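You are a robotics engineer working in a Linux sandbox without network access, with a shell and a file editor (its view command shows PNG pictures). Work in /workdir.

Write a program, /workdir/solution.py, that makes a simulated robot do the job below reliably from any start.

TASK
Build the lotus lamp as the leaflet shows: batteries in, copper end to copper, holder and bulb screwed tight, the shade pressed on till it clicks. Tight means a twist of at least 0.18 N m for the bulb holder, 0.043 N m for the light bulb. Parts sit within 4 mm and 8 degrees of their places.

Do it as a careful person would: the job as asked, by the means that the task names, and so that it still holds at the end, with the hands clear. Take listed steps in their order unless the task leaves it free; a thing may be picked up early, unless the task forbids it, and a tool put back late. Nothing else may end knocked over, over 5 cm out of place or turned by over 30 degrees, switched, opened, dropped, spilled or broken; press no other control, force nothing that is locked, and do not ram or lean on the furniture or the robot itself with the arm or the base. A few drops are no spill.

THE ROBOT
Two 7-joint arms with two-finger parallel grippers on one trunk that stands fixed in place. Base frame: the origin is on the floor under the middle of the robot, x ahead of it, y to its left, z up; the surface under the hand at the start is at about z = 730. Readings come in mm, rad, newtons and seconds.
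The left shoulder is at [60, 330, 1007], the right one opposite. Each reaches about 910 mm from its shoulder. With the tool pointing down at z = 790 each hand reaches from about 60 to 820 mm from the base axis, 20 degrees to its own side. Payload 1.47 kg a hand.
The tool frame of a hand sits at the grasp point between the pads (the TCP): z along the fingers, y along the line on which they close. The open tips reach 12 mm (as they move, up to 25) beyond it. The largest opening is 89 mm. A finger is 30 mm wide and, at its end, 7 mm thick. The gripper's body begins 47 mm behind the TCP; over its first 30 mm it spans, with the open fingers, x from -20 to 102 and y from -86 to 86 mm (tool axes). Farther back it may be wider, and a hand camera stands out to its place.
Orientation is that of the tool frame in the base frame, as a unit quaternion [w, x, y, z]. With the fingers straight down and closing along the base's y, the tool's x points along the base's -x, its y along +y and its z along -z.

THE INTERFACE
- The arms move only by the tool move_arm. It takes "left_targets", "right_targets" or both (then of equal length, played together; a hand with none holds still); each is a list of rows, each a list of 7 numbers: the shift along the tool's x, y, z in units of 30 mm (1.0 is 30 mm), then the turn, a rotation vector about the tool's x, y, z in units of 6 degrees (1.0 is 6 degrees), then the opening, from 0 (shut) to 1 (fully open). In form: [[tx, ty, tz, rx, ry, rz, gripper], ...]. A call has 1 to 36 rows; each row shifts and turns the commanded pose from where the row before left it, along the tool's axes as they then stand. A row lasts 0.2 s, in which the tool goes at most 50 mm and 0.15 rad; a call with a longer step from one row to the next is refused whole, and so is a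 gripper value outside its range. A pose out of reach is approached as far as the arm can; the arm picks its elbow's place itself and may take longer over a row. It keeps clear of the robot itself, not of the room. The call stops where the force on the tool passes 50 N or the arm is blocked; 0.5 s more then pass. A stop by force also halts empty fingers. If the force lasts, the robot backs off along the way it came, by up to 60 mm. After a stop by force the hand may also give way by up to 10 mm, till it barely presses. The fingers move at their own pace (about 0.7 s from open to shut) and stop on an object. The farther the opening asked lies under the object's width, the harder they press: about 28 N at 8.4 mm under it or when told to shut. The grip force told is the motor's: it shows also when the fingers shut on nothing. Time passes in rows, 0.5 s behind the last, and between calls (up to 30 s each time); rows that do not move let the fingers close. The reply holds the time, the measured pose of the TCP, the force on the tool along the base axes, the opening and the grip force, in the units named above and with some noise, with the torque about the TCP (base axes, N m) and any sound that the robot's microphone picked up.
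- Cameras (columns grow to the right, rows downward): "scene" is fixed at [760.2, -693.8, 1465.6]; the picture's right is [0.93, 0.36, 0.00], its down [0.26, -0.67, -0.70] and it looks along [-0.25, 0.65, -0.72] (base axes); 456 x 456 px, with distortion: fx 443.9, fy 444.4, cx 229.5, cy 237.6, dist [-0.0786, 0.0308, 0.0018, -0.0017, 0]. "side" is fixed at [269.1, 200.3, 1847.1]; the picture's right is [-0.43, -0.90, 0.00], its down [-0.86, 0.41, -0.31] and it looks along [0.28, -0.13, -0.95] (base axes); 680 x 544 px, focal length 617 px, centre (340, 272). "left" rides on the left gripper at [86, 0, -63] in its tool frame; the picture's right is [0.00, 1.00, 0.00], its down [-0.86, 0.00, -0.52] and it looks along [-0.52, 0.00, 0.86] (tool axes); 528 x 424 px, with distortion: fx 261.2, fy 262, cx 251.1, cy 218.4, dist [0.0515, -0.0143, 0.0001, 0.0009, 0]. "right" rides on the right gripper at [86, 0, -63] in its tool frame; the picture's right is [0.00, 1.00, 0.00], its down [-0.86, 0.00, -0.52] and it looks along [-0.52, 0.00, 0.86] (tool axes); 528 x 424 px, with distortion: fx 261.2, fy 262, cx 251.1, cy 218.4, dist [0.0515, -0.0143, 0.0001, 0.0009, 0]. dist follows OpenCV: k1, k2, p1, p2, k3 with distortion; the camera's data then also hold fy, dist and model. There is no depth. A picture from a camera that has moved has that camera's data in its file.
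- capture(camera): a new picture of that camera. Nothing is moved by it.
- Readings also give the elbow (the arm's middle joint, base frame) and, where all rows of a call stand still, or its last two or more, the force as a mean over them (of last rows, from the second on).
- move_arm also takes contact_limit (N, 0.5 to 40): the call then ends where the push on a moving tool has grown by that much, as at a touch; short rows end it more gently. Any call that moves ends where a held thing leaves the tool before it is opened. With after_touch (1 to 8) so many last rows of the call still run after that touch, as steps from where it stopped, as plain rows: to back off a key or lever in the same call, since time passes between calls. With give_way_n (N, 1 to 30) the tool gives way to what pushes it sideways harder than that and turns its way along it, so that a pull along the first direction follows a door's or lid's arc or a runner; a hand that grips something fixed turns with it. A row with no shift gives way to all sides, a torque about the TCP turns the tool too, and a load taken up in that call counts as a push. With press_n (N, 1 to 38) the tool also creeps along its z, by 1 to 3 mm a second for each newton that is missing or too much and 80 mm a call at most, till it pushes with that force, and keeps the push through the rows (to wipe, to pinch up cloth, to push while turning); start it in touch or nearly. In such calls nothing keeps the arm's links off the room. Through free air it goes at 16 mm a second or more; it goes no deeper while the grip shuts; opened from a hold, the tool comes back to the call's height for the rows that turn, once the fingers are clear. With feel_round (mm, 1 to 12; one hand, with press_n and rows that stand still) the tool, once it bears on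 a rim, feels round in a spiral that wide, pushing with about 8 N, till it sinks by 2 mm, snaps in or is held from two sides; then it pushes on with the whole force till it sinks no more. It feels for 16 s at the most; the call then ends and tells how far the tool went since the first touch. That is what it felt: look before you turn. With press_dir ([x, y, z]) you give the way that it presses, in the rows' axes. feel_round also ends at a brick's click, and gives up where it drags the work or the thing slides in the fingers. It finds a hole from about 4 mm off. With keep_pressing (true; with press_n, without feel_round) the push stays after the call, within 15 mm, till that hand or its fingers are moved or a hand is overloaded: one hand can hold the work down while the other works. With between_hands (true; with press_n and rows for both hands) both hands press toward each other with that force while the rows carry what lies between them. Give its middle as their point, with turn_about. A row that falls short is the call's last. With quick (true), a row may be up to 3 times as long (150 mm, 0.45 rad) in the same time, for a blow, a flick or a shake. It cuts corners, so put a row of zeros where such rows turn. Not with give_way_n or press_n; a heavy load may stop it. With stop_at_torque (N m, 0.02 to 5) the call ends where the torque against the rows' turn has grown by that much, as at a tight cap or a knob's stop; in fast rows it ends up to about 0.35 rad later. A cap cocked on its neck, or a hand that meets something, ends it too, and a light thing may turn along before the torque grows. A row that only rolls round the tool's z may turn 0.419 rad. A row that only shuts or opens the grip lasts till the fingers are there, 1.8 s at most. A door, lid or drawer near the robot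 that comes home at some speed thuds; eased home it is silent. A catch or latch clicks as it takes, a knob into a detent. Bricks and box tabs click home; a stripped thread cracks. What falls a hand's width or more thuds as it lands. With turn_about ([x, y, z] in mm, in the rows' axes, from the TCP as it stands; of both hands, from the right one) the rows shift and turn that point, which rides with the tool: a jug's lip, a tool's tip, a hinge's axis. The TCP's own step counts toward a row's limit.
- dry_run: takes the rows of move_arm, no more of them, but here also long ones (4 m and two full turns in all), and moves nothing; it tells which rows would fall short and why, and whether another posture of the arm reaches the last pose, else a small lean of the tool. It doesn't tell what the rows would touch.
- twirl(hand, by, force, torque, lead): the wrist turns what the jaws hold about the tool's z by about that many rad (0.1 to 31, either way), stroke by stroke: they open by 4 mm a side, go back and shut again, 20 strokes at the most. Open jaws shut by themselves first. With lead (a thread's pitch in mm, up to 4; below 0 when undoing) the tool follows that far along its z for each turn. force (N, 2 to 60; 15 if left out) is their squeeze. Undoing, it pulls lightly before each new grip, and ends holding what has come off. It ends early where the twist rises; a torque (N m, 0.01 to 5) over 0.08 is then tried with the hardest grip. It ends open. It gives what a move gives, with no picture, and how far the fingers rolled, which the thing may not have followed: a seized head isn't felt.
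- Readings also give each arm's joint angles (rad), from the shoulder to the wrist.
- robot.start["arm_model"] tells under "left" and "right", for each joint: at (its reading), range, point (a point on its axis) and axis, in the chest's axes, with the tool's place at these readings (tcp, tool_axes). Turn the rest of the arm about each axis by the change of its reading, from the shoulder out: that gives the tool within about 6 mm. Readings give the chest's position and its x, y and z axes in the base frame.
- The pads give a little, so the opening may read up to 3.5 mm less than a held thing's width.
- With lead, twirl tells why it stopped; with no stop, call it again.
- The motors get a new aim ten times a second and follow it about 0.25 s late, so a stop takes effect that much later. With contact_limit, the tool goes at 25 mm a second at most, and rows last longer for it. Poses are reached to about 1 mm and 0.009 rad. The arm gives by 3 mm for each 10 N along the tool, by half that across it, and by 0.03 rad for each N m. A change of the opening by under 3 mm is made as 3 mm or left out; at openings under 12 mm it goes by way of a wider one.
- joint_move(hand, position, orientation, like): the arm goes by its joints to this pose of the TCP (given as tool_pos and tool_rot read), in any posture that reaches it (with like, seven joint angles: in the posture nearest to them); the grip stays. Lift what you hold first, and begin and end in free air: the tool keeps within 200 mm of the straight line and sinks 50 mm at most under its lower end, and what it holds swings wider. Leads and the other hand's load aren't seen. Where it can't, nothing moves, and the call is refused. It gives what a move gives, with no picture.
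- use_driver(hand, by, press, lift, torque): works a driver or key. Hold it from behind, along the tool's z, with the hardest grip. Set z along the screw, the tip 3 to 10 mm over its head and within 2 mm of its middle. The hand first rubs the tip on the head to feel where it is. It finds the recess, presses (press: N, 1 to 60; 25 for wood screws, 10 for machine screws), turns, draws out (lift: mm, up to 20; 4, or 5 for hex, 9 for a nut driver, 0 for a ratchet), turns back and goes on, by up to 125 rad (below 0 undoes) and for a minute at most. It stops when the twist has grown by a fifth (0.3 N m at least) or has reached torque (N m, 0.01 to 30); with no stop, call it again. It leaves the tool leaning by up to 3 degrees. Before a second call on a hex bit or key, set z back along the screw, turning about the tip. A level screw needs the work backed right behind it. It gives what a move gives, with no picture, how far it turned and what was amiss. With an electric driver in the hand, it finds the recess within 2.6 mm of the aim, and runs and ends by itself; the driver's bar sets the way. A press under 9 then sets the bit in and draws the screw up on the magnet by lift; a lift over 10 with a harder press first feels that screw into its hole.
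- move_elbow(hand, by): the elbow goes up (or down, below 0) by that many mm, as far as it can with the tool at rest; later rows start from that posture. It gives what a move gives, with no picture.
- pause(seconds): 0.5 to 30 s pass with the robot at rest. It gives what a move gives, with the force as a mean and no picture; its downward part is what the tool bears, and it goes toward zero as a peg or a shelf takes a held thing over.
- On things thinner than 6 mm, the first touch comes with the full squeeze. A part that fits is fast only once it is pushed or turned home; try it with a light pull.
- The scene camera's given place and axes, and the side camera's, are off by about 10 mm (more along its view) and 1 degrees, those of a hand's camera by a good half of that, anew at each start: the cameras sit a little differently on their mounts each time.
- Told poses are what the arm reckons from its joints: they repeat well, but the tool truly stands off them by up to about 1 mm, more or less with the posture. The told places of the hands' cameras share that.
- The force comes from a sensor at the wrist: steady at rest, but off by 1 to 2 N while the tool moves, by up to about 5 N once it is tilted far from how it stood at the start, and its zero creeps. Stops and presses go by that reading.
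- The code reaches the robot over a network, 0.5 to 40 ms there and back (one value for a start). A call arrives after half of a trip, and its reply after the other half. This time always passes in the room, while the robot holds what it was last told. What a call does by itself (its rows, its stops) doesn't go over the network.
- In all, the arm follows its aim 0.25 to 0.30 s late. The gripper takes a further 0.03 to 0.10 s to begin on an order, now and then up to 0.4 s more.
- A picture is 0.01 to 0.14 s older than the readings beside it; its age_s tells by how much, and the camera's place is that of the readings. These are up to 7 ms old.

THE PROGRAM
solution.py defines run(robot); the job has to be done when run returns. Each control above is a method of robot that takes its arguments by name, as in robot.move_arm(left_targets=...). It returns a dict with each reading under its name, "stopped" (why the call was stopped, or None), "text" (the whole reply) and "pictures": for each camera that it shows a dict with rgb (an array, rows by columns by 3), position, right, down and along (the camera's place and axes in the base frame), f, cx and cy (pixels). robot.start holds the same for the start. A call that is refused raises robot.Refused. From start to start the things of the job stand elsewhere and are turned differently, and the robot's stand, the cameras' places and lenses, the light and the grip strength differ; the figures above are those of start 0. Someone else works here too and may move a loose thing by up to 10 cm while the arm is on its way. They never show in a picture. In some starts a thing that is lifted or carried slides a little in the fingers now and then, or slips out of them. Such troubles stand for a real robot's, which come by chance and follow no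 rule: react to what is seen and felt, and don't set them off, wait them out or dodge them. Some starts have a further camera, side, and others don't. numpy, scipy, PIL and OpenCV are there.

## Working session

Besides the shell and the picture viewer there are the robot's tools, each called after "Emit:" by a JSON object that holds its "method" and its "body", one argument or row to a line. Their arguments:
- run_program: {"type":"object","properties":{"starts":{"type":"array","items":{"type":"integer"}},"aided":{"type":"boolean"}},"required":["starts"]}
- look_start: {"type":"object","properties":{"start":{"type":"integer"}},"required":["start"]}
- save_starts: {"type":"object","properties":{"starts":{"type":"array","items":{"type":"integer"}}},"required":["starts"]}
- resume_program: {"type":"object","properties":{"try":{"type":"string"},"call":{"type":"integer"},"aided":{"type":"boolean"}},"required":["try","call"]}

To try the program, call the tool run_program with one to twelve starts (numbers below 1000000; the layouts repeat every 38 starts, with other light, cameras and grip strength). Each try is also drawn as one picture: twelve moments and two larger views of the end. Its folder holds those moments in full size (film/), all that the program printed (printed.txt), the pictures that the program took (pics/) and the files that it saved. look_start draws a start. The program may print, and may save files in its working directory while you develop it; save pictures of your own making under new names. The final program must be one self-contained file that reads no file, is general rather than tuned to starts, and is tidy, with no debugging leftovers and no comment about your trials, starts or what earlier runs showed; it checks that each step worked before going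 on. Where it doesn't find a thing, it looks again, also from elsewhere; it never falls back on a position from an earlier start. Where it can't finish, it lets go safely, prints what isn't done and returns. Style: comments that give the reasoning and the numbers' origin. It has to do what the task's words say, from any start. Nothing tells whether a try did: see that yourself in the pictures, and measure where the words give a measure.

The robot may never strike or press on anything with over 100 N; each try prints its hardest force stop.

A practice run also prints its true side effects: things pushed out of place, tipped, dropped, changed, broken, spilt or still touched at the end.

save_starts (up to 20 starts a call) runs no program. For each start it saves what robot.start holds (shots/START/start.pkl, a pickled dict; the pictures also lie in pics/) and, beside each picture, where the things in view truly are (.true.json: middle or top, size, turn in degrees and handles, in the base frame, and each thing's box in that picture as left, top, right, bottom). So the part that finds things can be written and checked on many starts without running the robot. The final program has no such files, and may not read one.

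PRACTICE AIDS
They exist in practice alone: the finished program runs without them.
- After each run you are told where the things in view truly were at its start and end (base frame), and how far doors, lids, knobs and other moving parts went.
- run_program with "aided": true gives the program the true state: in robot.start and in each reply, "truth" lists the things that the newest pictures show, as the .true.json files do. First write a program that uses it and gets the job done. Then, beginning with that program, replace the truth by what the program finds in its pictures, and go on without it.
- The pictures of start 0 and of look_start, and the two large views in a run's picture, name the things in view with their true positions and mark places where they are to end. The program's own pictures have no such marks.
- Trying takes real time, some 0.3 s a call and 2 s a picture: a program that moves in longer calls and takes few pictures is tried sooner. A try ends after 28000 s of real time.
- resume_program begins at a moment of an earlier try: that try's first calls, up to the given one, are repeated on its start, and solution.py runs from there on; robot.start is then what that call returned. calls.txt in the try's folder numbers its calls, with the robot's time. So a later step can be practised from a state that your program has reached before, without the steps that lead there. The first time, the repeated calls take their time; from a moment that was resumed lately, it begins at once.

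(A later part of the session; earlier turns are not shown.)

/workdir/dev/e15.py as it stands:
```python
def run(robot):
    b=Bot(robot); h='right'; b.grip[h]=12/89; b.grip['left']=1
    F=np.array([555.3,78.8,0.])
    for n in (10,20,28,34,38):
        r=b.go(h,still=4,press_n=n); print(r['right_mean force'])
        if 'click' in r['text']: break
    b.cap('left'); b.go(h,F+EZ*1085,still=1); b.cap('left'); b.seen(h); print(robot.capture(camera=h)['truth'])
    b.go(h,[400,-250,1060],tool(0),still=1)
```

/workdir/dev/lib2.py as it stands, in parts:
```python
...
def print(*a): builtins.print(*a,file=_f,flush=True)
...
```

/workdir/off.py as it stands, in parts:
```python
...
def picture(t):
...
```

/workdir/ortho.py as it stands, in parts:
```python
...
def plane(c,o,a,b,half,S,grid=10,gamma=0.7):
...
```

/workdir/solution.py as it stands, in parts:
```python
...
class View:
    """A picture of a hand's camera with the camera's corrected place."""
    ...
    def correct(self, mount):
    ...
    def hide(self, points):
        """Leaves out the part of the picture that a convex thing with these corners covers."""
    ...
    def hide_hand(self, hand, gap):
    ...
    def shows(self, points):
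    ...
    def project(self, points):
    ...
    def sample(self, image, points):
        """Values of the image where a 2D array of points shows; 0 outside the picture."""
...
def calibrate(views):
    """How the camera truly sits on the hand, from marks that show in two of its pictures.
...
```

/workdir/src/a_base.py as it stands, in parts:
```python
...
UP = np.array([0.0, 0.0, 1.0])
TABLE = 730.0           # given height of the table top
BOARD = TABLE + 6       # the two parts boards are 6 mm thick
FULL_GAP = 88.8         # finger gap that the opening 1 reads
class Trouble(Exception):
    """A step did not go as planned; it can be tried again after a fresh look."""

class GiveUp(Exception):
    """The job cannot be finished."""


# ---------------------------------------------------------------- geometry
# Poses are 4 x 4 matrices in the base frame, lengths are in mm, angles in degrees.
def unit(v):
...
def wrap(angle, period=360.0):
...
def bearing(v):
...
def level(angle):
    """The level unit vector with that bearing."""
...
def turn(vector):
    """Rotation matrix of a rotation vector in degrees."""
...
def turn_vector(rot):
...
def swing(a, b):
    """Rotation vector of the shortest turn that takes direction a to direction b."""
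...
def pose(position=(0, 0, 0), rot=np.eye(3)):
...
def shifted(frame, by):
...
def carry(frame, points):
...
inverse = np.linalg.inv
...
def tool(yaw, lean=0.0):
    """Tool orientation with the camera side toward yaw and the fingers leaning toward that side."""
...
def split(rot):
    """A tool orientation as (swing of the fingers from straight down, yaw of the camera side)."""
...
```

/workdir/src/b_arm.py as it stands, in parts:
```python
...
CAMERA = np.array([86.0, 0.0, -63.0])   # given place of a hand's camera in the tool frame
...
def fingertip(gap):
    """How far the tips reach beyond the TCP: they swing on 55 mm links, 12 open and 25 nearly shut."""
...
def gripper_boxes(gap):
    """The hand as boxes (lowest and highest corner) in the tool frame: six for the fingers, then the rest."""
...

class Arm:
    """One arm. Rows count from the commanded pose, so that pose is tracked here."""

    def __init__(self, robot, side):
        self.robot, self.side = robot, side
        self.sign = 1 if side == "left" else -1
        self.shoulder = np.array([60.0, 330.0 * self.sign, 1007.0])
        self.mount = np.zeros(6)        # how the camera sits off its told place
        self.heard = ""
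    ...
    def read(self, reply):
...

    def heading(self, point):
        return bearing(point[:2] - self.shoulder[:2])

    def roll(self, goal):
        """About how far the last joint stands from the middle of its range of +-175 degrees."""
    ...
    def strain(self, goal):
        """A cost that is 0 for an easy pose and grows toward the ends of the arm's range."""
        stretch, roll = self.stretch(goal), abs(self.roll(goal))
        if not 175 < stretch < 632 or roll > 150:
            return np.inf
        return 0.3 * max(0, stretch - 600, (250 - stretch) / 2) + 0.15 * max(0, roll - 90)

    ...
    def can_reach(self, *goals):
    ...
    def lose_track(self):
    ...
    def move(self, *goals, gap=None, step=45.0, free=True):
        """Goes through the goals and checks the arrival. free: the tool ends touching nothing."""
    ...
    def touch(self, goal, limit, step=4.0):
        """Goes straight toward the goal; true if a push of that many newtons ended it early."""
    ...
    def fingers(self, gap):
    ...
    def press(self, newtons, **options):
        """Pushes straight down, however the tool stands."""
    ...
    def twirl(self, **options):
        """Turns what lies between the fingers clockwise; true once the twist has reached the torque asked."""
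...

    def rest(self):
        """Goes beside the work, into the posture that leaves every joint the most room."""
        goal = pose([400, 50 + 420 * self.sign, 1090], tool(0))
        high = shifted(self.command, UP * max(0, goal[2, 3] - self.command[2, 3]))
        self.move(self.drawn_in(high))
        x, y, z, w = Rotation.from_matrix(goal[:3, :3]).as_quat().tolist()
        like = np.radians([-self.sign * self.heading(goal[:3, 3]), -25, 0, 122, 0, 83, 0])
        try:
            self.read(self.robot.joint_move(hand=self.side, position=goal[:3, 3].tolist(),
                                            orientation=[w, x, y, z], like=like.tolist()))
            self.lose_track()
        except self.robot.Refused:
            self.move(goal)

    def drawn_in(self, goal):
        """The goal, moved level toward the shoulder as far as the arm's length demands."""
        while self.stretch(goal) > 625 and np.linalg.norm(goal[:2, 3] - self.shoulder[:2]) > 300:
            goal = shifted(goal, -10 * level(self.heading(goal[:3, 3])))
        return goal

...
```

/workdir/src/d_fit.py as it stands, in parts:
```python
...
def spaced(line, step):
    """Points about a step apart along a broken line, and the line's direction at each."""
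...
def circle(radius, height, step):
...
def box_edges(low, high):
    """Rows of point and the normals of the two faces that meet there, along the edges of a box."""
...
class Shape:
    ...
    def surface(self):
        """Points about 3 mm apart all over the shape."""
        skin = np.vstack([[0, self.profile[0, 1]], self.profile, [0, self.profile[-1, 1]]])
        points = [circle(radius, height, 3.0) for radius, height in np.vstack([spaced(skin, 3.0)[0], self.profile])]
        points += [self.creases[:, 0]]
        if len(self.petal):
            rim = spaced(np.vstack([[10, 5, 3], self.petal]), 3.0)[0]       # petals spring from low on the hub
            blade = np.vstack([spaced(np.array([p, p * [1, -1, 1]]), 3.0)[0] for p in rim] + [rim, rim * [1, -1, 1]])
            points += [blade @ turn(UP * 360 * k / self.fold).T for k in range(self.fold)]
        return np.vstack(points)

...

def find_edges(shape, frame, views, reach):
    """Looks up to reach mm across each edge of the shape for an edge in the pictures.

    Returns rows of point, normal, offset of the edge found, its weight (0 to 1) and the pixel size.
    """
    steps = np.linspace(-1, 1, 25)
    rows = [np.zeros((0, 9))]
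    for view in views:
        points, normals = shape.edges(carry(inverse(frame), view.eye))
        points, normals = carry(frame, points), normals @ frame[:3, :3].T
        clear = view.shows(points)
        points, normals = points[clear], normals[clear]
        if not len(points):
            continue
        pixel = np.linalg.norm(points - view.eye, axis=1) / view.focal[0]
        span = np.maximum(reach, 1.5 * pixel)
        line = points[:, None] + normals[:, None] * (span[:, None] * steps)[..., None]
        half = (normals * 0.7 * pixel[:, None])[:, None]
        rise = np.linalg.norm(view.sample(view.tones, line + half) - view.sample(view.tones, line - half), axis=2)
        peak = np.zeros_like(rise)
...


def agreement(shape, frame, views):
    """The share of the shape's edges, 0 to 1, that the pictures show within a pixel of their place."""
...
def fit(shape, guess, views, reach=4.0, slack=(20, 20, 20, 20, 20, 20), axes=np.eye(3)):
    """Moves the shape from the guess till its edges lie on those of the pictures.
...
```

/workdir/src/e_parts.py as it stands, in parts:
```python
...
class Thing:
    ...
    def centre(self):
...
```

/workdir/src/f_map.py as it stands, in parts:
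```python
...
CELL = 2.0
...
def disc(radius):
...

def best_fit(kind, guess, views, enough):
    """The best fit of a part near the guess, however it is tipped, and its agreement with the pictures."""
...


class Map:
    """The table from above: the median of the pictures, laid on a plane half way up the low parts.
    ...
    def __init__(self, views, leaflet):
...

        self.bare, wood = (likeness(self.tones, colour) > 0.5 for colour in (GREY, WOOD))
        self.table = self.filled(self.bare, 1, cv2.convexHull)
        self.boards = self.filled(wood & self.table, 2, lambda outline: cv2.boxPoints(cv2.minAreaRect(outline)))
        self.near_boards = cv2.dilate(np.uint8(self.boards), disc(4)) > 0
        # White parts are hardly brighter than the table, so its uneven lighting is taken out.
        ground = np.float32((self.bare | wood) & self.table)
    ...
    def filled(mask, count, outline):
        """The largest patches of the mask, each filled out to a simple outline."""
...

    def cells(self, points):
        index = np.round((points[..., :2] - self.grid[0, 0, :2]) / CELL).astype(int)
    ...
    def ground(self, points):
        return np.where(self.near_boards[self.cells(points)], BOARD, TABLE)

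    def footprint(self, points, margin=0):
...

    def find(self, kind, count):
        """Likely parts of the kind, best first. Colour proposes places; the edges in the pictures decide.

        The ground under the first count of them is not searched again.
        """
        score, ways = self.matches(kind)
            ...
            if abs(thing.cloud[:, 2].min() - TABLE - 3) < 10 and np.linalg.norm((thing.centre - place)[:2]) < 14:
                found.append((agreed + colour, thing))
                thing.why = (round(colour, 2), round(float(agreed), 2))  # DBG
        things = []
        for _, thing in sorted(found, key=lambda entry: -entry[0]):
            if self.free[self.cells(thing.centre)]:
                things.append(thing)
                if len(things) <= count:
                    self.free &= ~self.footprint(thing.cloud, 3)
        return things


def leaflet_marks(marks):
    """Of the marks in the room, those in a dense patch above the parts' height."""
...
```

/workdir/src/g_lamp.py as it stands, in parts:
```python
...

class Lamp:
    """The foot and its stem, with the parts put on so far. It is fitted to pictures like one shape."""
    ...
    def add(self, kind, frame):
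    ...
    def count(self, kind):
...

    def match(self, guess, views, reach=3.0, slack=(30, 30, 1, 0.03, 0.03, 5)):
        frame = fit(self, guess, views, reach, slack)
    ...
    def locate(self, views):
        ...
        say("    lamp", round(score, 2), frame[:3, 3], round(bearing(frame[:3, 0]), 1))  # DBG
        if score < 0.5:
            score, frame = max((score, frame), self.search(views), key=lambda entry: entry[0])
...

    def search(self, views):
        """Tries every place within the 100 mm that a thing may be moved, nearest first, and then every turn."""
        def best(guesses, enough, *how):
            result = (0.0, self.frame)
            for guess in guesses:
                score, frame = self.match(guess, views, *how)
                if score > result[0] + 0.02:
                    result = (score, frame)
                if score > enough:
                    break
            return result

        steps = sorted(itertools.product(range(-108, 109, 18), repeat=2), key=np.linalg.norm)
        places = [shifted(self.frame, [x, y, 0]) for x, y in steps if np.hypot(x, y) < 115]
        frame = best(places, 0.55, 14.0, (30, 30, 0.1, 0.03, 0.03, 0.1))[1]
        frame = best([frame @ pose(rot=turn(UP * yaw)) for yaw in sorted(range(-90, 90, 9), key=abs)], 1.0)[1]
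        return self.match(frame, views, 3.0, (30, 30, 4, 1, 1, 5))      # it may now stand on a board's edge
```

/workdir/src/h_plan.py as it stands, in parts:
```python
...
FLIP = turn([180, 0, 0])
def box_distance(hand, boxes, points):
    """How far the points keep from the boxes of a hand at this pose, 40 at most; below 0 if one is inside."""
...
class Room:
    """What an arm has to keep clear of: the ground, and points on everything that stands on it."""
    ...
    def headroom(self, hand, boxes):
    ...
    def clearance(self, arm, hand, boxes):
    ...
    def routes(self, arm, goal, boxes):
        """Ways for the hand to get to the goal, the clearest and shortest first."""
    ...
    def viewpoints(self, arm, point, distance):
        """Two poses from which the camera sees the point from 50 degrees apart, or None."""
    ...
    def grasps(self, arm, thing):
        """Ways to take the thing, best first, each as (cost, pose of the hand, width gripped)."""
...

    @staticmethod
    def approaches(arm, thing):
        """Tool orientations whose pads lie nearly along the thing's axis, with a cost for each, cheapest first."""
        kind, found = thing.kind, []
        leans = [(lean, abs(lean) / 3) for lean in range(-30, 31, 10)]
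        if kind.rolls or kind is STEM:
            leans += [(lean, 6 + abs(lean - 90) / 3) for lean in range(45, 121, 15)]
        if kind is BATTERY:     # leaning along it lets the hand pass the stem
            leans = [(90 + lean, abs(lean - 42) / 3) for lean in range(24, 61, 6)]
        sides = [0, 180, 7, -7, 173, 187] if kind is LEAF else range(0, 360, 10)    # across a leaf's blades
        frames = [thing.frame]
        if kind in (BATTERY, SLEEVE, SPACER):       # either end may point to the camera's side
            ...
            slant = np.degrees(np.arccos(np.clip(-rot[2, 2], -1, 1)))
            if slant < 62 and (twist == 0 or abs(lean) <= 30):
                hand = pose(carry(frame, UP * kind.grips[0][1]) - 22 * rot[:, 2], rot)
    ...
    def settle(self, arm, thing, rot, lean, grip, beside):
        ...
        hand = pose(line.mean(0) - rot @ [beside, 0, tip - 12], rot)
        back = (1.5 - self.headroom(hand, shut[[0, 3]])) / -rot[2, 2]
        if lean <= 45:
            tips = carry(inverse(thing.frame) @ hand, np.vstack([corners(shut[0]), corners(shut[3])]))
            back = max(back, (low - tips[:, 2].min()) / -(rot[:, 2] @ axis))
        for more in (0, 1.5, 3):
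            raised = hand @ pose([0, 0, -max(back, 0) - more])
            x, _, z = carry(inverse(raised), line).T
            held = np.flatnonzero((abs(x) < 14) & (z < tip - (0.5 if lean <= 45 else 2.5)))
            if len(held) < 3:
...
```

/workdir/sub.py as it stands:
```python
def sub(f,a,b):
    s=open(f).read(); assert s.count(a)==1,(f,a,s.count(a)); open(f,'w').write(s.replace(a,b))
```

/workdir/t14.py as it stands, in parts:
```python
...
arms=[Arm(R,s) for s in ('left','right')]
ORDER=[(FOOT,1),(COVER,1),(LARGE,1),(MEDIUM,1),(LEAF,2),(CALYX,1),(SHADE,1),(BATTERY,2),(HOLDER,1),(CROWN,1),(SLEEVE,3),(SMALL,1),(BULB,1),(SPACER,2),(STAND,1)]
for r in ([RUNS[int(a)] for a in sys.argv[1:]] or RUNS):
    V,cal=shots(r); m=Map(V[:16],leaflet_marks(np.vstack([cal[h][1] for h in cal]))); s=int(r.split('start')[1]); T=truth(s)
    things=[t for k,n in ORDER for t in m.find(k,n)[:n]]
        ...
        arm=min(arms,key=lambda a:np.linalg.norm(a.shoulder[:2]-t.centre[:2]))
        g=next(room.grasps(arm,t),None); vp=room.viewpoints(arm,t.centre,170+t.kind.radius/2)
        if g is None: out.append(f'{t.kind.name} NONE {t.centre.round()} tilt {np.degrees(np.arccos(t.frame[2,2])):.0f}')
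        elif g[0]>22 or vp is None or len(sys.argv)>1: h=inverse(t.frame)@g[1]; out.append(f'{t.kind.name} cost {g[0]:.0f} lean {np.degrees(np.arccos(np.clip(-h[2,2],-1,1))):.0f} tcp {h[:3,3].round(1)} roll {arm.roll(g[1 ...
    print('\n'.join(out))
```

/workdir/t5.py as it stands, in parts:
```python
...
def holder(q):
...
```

View /workdir/tmp/a.png

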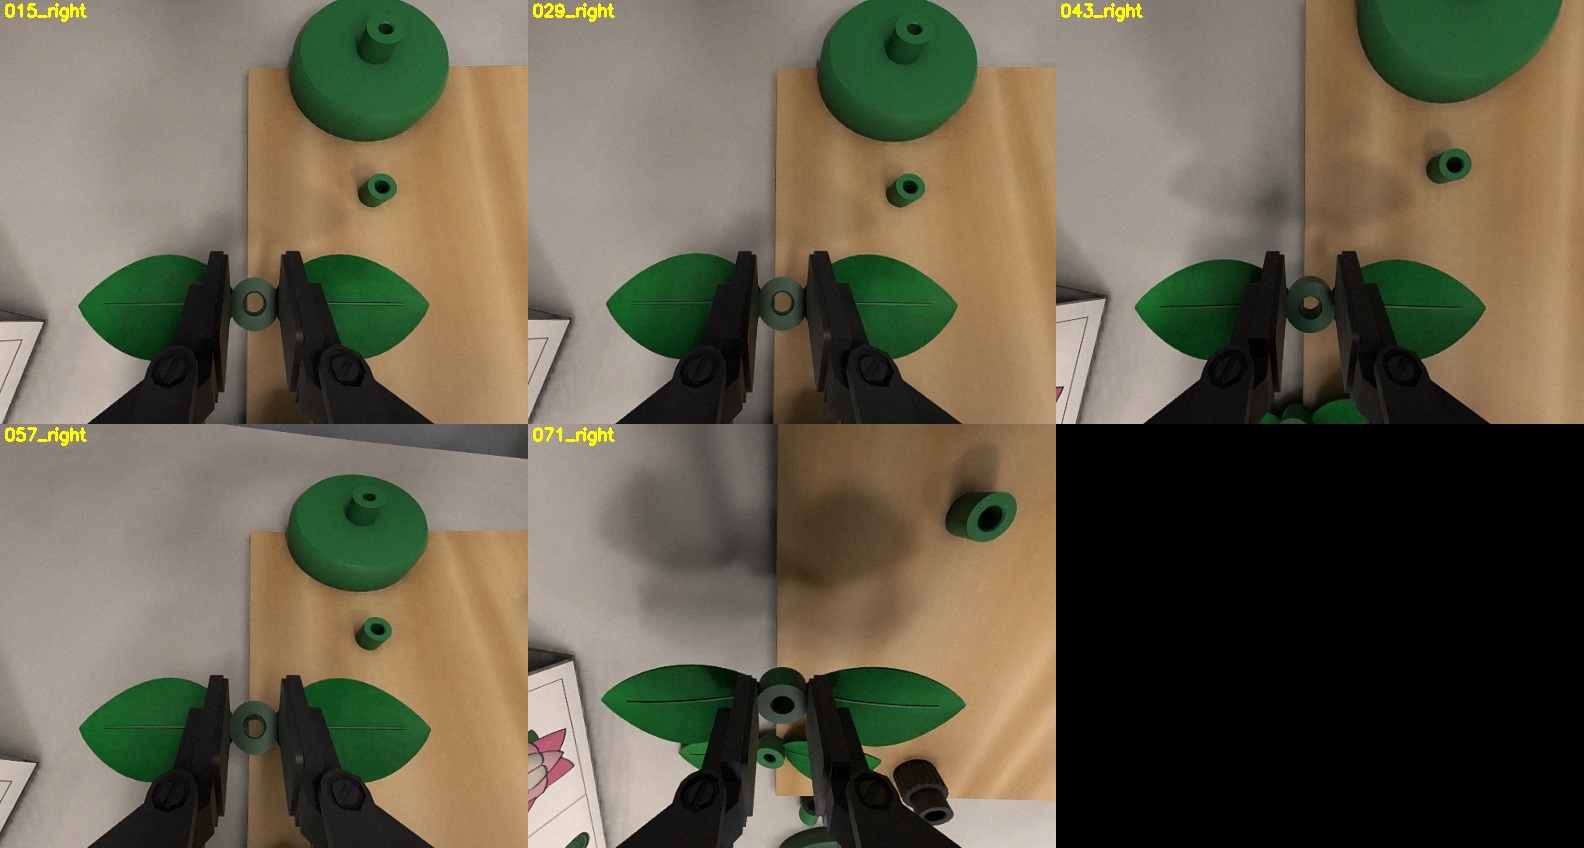

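```bash
cd /workdir && python - <<'E'
from sub import sub
sub('src/d_fit.py','''            blade = np.vstack([spaced(np.array([p, p * [1, -1, 1]]), 3.0)[0] for p in rim] + [rim, rim * [1, -1, 1]])
''','''            # Across its width a petal is cupped, by 0.27 of its half width.
            blade = np.array([(x, y * t, z - 0.27 * y * (1 - t * t))
                              for x, y, z in rim for t in np.linspace(-1, 1, int(y / 1.5) + 2)])
''')
sub('src/d_fit.py','''def find_edges(''','''class Line:
    """A straight edge, which can be fitted like a shape."""

    def __init__(self, ends):
        self.middle = ends.mean(0)
        self.points, self.ways = spaced(ends, 5.0)

    def edges(self, eye):
        return self.points, unit(np.cross(self.ways, self.points - eye))


def find_edges(''')
sub('src/f_map.py','''        self.table = self.filled(self.bare, 1, cv2.convexHull)
        self.boards = self.filled(wood & self.table, 2, lambda outline: cv2.boxPoints(cv2.minAreaRect(outline)))
        self.near_boards = cv2.dilate(np.uint8(self.boards), disc(4)) > 0
''','''        self.table = cv2.fillConvexPoly(np.zeros(x.shape, np.uint8), cv2.convexHull(patches(self.bare)[0]), 1) > 0
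        self.boards = np.any([self.board(patch) for patch in patches(wood & self.table)[:2]], axis=0)
''')
s=open('src/f_map.py').read(); a=s.index('    @staticmethod\n    def filled'); b=s.index('    def cells')
s=s[:a]+'''    def board(self, patch):
        """The cells of the board that shows as this patch, and 2 mm round it. Its sides are fitted one by one."""
        ends = self.grid[0, 0, :2] + CELL * cv2.boxPoints(cv2.minAreaRect(patch))[:, ::-1]
        ends = np.c_[ends, np.full(4, BOARD)]
        inside = True
        for side in zip(ends, np.roll(ends, 1, axis=0)):
            views = [view for view in self.views if unit(view.eye - np.mean(side, axis=0))[2] > 0.65]
            frame = fit(Line(np.array(side)), pose(), views, 14, (20, 20, 0.01, 0.01, 0.01, 5))
            a, b = carry(frame, np.array(side))
            inward = unit(np.cross(UP, b - a))
            inside &= (self.grid - a) @ inward * np.sign((ends.mean(0) - a) @ inward) > -2
        return inside

'''+s[b:]
s=s.replace('self.near_boards[','self.boards[')
s=s.replace('''def best_fit(''','''def patches(mask):
    """Outlines of the patches in a mask, largest first, without thin strands."""
    mask = cv2.morphologyEx(np.uint8(mask), cv2.MORPH_OPEN, disc(6))
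    outlines = cv2.findContours(mask, cv2.RETR_EXTERNAL, cv2.CHAIN_APPROX_SIMPLE)[0]
    if not outlines:
        raise Trouble("the table and its boards are not to be seen")
    return sorted(outlines, key=cv2.contourArea, reverse=True)


def best_fit(''')
open('src/f_map.py','w').write(s)
sub('src/h_plan.py','''        leans = [(lean, abs(lean) / 3) for lean in range(-30, 31, 10)]''','''        leans = [(lean, abs(lean) / 3) for lean in range(-30, 51, 10)]''')
sub('src/h_plan.py','range(45, 121, 15)','range(60, 121, 15)')
sub('src/h_plan.py','''        sides = [0, 180, 7, -7, 173, 187] if kind is LEAF else range(0, 360, 10)    # across a leaf's blades
''','''        # A leaf is taken across its blades or, with a corner of each finger in their hollow, along them.
        sides = [side + by for side in range(0, 360, 90) for by in (0, 7, -7)] if kind is LEAF else range(0, 360, 10)
''')
sub('src/h_plan.py','abs(lean) <= 30):','abs(lean) < 55):')
sub('src/h_plan.py','if lean <= 45:','if lean < 55:')
sub('src/h_plan.py','(0.5 if lean <= 45 else 2.5)','(2.5 if abs(lean - 90) < 20 else 0.5)')
sub('src/h_plan.py','for more in (0, 1.5, 3):','for more in (0, 1.5, 3, 4.5):')
sub('src/h_plan.py','back = (1.5 - self','back = (1.2 - self')
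sub('src/b_arm.py','roll > 150:','roll > 168:')
sub('src/b_arm.py','0.15 * max(0, roll - 90)','0.15 * max(0, roll - 90) + max(0, roll - 140)')
s=open('src/g_lamp.py').read(); a=s.index('    def search')
s=s[:a]+'''    def search(self, views):
        """Tries every turn; failing that, every place within the 100 mm that a thing may be moved, nearest first."""
        def best(guesses, enough, *how):
            result = (0.0, self.frame)
            for guess in guesses:
                score, frame = self.match(guess, views, *how)
                if score > result[0] + 0.02:
                    result = (score, frame)
                if score > enough:
                    break
            return result

        turns = [pose(rot=turn(UP * yaw)) for yaw in sorted(range(-90, 90, 9), key=abs)]
        score, frame = best([self.frame @ change for change in turns], 1.0)
        if score < SURE:
            steps = sorted(itertools.product(range(-108, 109, 18), repeat=2), key=np.linalg.norm)
            places = [shifted(self.frame, [x, y, 0]) for x, y in steps if np.hypot(x, y) < 115]
            frame = best(places, SURE, 14.0, (30, 30, 0.1, 0.03, 0.03, 0.1))[1]
            frame = best([frame @ change for change in turns], 1.0)[1]
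        return self.match(frame, views, 3.0, (30, 30, 4, 1, 1, 5))      # it may now stand on a board's edge

'''
s=s.replace('if score < 0.5:','if score < SURE:').replace('''class Lamp:''','''SURE = 0.56     # the lamp's agreement is above this where it stands, and near 0.2 elsewhere


class Lamp:''')
open('src/g_lamp.py','w').write(s)
sub('t14.py','''        g=next(room.grasps(arm,t),None); vp''','''        g=next(room.grasps(arm,t),None)
        if g is None or g[0]>22:
            a2=arms[1-arms.index(arm)]; g2=next(room.grasps(a2,t),None)
            if g2 and (g is None or g2[0]<g[0]): g,arm=g2,a2; out.append('   other arm:%d'%g[0])
        vp''')
sub('t14.py',"    print('\\n'.join(out))","    print('\\n'.join(out)); im=picture(m.tones); im[::-1,::-1][cv2.morphologyEx(np.uint8(m.boards),cv2.MORPH_GRADIENT,np.ones((2,2)))>0]=(255,0,0); ims.append(im[60:340,70:-60])\nmont(ims,3,'tmp/a.png')")
sub('t14.py',"for r in (","ims=[]\nfor r in (")
E
timeout 570 python t14.py
```

```text
== 0 lamp 0.84 [ 1.35 -0.62  1.55] 0.2 2.8 s
   other arm:19
== 40 lamp 0.86 [ 0.73 -0.57  0.54] 0.1 2.8 s

== 43 lamp 0.75 [-0.07 -0.35 -0.55] 0.4 3.0 s
   other arm:16
== 42 lamp 0.87 [1.2  0.17 0.97] -0.2 2.9 s
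   other arm:8
== 46 lamp 0.78 [ 0.66 -0.87 -1.14] -0.1 3.0 s
   other arm:14
== 47 lamp 0.73 [ 1.   -0.27  0.92] -0.4 2.9 s
   other arm:10
   other arm:13
== 51 lamp 0.75 [-1.36  0.24  0.44] 0.0 3.0 s
leaf pair cost 35 lean 40 tcp [-0.   8.9 33.2] roll -5 0.2s 
== 61 lamp 0.83 [-1.21  0.18 -0.08] 0.2 3.2 s
leaf pair cost 25 lean 30 tcp [-0.   3.1 32.3] roll 19 0.3s 
== 71 lamp 0.75 [ 1.82 -0.19  2.14] -0.2 3.0 s
medium petal tier cost 27 lean 30 tcp [-2.8  2.3 38.8] roll 3 0.5s 
leaf pair cost 35 lean 40 tcp [ 1.1  8.9 33.2] roll 17 0.2s 
light bulb cost 52 lean 90 tcp [-20.4  -7.4  23.5] roll -35 2.6s 
== 75 lamp 0.86 [-0.5   0.62  0.5 ] 0.2 3.1 s
leaf pair cost 30 lean 30 tcp [ 0.   3.1 32.3] roll -3 0.2s 
battery cost 74 lean 42 tcp [-24.3   4.3  12.9] roll 162 0.8s 
light bulb cost 31 lean 30 tcp [17.3 -6.3 50.3] roll 10 0.2s 
== 39 lamp 0.83 [-0.41 -0.06  0.23] 0.6 3.2 s
leaf pair cost 25 lean 30 tcp [-0.   3.1 32.3] roll 13 0.3s 
   other arm:22
shade cost 22 lean 90 tcp [10.7 -3.9 34.5] roll -137 0.5s 
== 27 lamp 0.77 [ 0.33 -2.34 -0.84] 0.3 2.9 s
large petal tier cost 29 lean 30 tcp [-3.6 -0.6 38.3] roll 3 0.5s 
leaf pair cost 39 lean 40 tcp [-1.   8.4 32.6] roll -40 0.2s 
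light bulb cost 23 lean 90 tcp [13.6 -7.9 28.5] roll 145 0.2s 
```

View /workdir/tmp/a.png

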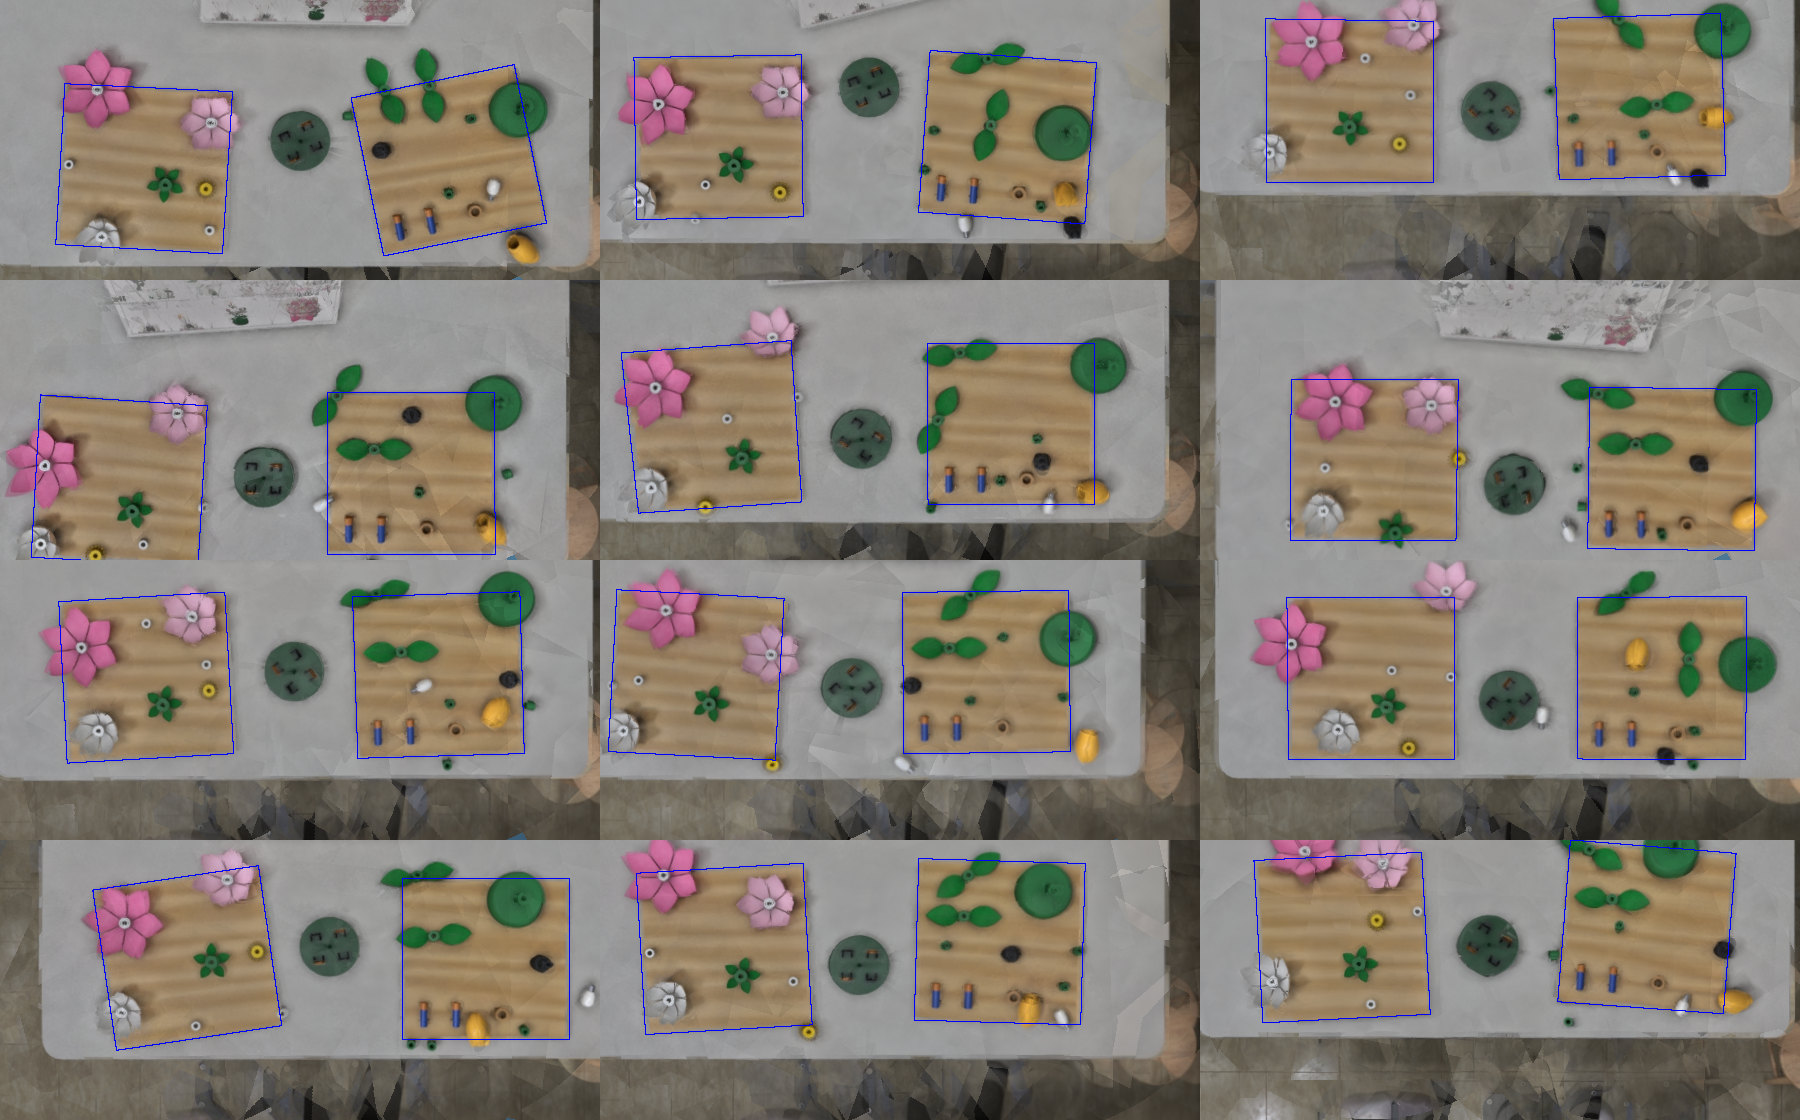

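```bash
cd /workdir && python - <<'E'
from sub import sub
sub('src/a_base.py','''class GiveUp(Exception):
    """The job cannot be finished."""


''','')
sub('src/b_arm.py','''    def rest(self):
        """Goes beside the work, into the posture that leaves every joint the most room."""
        goal = pose([400, 50 + 420 * self.sign, 1090], tool(0))
''','''    def rest(self, aside=0):
        """Goes beside the work, into the posture that leaves every joint the most room."""
        goal = pose([400 - aside / 2, 50 + (420 + aside) * self.sign, 1090], tool(0))
        if np.allclose(self.pose, goal, atol=0.1, rtol=0.01):
            return
''')
sub('src/b_arm.py','''class Arm:''','''def hand_cloud(hand):
    return carry(hand, np.vstack([box_edges(*box)[::5, 0] for box in gripper_boxes(FULL_GAP)]))


class Arm:''')
sub('src/b_arm.py','''    def heading(self, point):''','''    def distance(self, point):
        return np.linalg.norm(point[..., :2] - self.shoulder[:2], axis=-1)

    def heading(self, point):''')
sub('src/b_arm.py','np.linalg.norm(goal[:2, 3] - self.shoulder[:2]) > 300','self.distance(goal[:3, 3]) > 300')
sub('src/f_map.py','''    def find(self, kind, count):
        """Likely parts of the kind, best first. Colour proposes places; the edges in the pictures decide.

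        The ground under the first count of them is not searched again.
        """''','''    def find(self, kind, count, refuted=()):
        """The likeliest parts of the kind. Colour proposes places; the edges in the pictures decide.

        refuted are places where a close look has not borne one out. The ground under a part is not searched again.
        """''')
sub('src/f_map.py','''                found.append((agreed + colour, thing))
''','''                doubts = sum(np.linalg.norm(spot - thing.centre) < 12 for spot in refuted)
                found.append((agreed + colour - 0.4 * doubts, thing))
''')
sub('src/f_map.py','''            if self.free[self.cells(thing.centre)]:
                things.append(thing)
                if len(things) <= count:
                    self.free &= ~self.footprint(thing.cloud, 3)
        return things
''','''            if len(things) < count and self.free[self.cells(thing.centre)]:
                things.append(thing)
                self.free &= ~self.footprint(thing.cloud, 3)
        return things

    def distances(self, mask):
        """For each cell, how far it is to the nearest cell of the mask."""
        return CELL * cv2.distanceTransform(np.uint8(~mask), cv2.DIST_L2, cv2.DIST_MASK_PRECISE)
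''')
s=open('src/g_lamp.py').read(); a=s.index('    def match'); b=s.index('    def search')
s=s[:a]+'''    def match(self, guess, views, reach=3.0, slack=(30, 30, 0.03, 0.03, 0.03, 5)):
        frame = fit(self, guess, views, reach, slack)
        return agreement(self, frame, views), frame

    def locate(self, views, least=0.0):
        """Corrects the frame from the pictures, if it is off by more than least, and tells by how much."""
        score, frame = self.match(self.frame, views)
        say("    lamp", round(score, 2), frame[:3, 3], round(bearing(frame[:3, 0]), 1), (frame - self.frame)[:2, 3])  # DBG
        if score < SURE:
            found = self.search(views)
            say("    SEARCHED", round(found[0], 2), found[1][:3, 3], round(bearing(found[1][:3, 0]), 1), found[1][:3, 2])  # DBG
            if found[0] > score + 0.05:
                score, frame = found
        if score < 0.35:
            raise Trouble("the lamp is not where it stood")
        moved = np.linalg.norm(carry(frame, self.body[::50]) - carry(self.frame, self.body[::50]), axis=1).mean()
        if moved > least:
            self.frame = frame
        return moved

'''+s[b:]
s=s.replace('''        return self.match(frame, views, 3.0, (30, 30, 4, 1, 1, 5))      # it may now stand on a board's edge
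''','''        # It may now stand on a board or across a board's edge, which tips it by 3 degrees.
        score, frame = self.match(frame, views, 6.0, (30, 30, 4, 1, 1, 5))
        if frame[2, 3] > TABLE + 3.5 or frame[2, 2] < np.cos(np.radians(1.5)):
            return score, frame
        return self.match(pose([*frame[:2, 3], TABLE], turn(UP * bearing(frame[:3, 0]))), views)

    def copper_end(self, side, views):
        """Toward which end of the foot's x, 1 or -1, the cradle on that side of the stem has its copper plate."""
        warmth = {}
        for end in (1, -1):
            plate = np.array([[(end * x, side * CRADLE + y, z) for y in range(-6, 7, 2)]
                              for x, z in ((25.8, 19), (25.8, 23), (27, 26.5), (28.5, 26.5))])
            tones = np.vstack([view.sample(view.tones, carry(self.frame, plate)) for view in views])
            warmth[end] = np.percentile(tones[..., 1] + tones[..., 2], 85)
        say("    copper", side, warmth)  # DBG
        return max(warmth, key=warmth.get)
''')
open('src/g_lamp.py','w').write(s)
E
cat > src/i_bench.py <<'E'

# ---------------------------------------------------------------- looking, fetching and putting down

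# Big and strongly coloured parts are sought first, so that their ground is ruled out for the plain ones.
SUPPLY = {COVER: 1, LARGE: 1, MEDIUM: 1, LEAF: 2, CALYX: 1, SHADE: 1, BATTERY: 2, HOLDER: 1, CROWN: 1,
          SLEEVE: 3, SMALL: 1, BULB: 1, SPACER: 2, STAND: 1}

# Where a hand's camera goes to see its half of the table: x, distance from the middle, yaw and lean.
# The wide spread of yaws is what tells how the camera sits on the hand.
LOOKOUTS = [(540, 430, -45, 15), (540, 240, 30, 15), (600, 200, -10, 52), (530, 30, 45, 25),
            (720, 40, 10, 38), (720, 240, -25, 31), (680, 260, 0, 0), (700, 450, 25, 31)]


class Bench:
    """What is known of the table, and the two arms at it: one works, the other watches the lamp."""

    def __init__(self, robot):
        self.arms = [Arm(robot, "left"), Arm(robot, "right")]
        self.lamp = self.leaflet = self.map = None
        self.loose, self.refuted = [], []
        self.worker, self.skew = None, np.zeros(3)      # skew: how far the watcher sees the lamp off the worker's view
        self.held = None                                # the arm and its part, with the part's frame in the tool's
        self.origin = None                              # that part as it lay

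    def other(self, arm):
        return self.arms[1 - self.arms.index(arm)]

    def ground(self, points):
        on_foot = np.linalg.norm(points[..., :2] - self.lamp.frame[:2, 3], axis=-1) < FOOT.radius + 1
        return np.where(on_foot, self.lamp.frame[2, 3] + FOOT.height, self.map.ground(points))

    def room(self, arm, without=None, lamp=None):
        # The leaflet's marks don't reach to its edges, so they are spread by 45 mm in its plane.
        leaflet = [self.leaflet + [0.5 * z, y, z] for y in (-45, 0, 45) for z in (-45, 0, 45)]
        clouds = [thing.cloud for thing in self.loose if thing is not without]
        return Room(self.ground, clouds + leaflet + [self.lamp.cloud if lamp is None else lamp,
                                                     hand_cloud(self.other(arm).pose)])

    def survey(self):
        """Looks over the whole table from above the lamp's height and finds the lamp and the loose parts."""
        self.worker, views, marks = None, [], []
        for arm in self.arms:
            arm.rest()
        for arm in self.arms:
            taken = []
            for x, y, yaw, lean in LOOKOUTS:
                eye = np.array([x, 85 + y * arm.sign, 0.0])
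                rot = tool(arm.heading(eye) + yaw * arm.sign, lean)
                arm.move(pose([*(eye - rot @ CAMERA)[:2], TABLE + 325], rot), gap=FULL_GAP)
                taken.append(arm.look())
            arm.rest()
            if self.leaflet is None:
                arm.mount, seen = calibrate(taken)
                marks.append(seen)
                say("  mount", arm.mount)  # DBG
            for view in taken:
                view.correct(arm.mount)
            views += taken
        if self.leaflet is None:
            self.leaflet = leaflet_marks(np.vstack(marks))
        lamp = self.lamp or self.find_lamp(views)
        lamp.locate(sorted(views, key=lambda view: np.linalg.norm(view.eye - lamp.frame[:3, 3]))[:4])
        self.lamp = lamp
        for view in views:
            view.hide(lamp.cloud[lamp.body[:, 2] > 40])
        self.map = Map(views, self.leaflet)
        self.map.free &= ~self.map.footprint(lamp.cloud[lamp.body[:, 2] < 40], 2)
        self.loose = [thing for kind, count in SUPPLY.items() if count > lamp.count(kind)
                      for thing in self.map.find(kind, count - lamp.count(kind), self.refuted)]
        for thing in self.loose: say("  ", thing.kind.name, thing.centre, thing.frame[:3, 2], thing.why)  # DBG

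    def find_lamp(self, views):
        for foot in Map(views, self.leaflet).find(FOOT, 1):
            lamp = Lamp(pose([*foot.centre[:2], TABLE]))
            lamp.frame = lamp.search(sorted(views, key=lambda view: np.linalg.norm(view.eye - foot.centre))[:4])[1]
            return lamp
        raise Trouble("the lamp's foot is not to be seen")

    def travel(self, arm, goal, gap=None, then=()):
        """Takes the hand to the goal by a clear way, after which it can also reach the poses in then."""
        boxes = gripper_boxes(max(arm.gap, gap or 0))
        if self.held:
            cloud = self.held[1].cloud
            boxes = np.concatenate([boxes, [[cloud.min(0), cloud.max(0)]]])
        for _ in range(2):
            for route in self.room(arm).routes(arm, goal, boxes)[:3]:
                if arm.can_reach(*route, *then):
                    return arm.move(*route, gap=gap)
            say("    NO ROUTE", arm.side, goal[:3, 3], arm.joints)  # DBG
            arm.rest()      # the elbow may have wandered into a corner of its range
        raise Trouble(f"the {arm.side} hand cannot get there")

    def make_way(self, arm, point):
        """Takes the other arm away if it is low or near the point."""
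        other = self.other(arm)
        if other.pose[2, 3] < TABLE + 320 or np.linalg.norm(other.pose[:2, 3] - point[:2]) < 290:
            other.rest(160 * (other.distance(point) < 450))

    def look_at(self, arm, point, distance):
        hands = self.room(arm).viewpoints(arm, point, distance)
        if hands is None:
            raise Trouble(f"the {arm.side} hand finds no place to look from")
        views = []
        for hand in sorted(hands, key=lambda hand: np.linalg.norm(hand[:3, 3] - arm.pose[:3, 3])):
            self.travel(arm, hand, FULL_GAP)
            views.append(arm.look())
        return views

    def measure_lamp(self, arm):
        """Finds the lamp with this arm's own camera, whose errors its later moves share."""
        views = self.look_at(arm, carry(self.lamp.frame, UP * 0.65 * self.lamp.top), 190 + 0.35 * self.lamp.top)
        if self.lamp.locate(views) > 25:
            return self.measure_lamp(arm)
        return views

    def post(self, arm):
        """Where an arm stands to watch the lamp: clear of the other hand, with the foot and the top in its picture."""
        return pose(self.lamp.frame[:3, 3] + [0, 215 * arm.sign, 330], tool(90 * arm.sign, -20))

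    def take_over(self, arm):
        """Makes this arm the one that works at the lamp, and the other its watcher."""
        if self.worker is not arm:
            self.worker, self.skew = None, np.zeros(3)
            self.to_post(self.other(arm))
            self.measure_lamp(arm)
            self.worker = arm
            seen = self.lamp.match(self.lamp.frame, [self.watch()], 5.0, (30, 30, 2, 0.03, 0.03, 5))[1]
            self.skew = (seen - self.lamp.frame)[:3, 3]
            say("    skew", self.skew)  # DBG
            if np.linalg.norm(self.skew) > 8:
                raise Trouble("the two cameras disagree on where the lamp stands")

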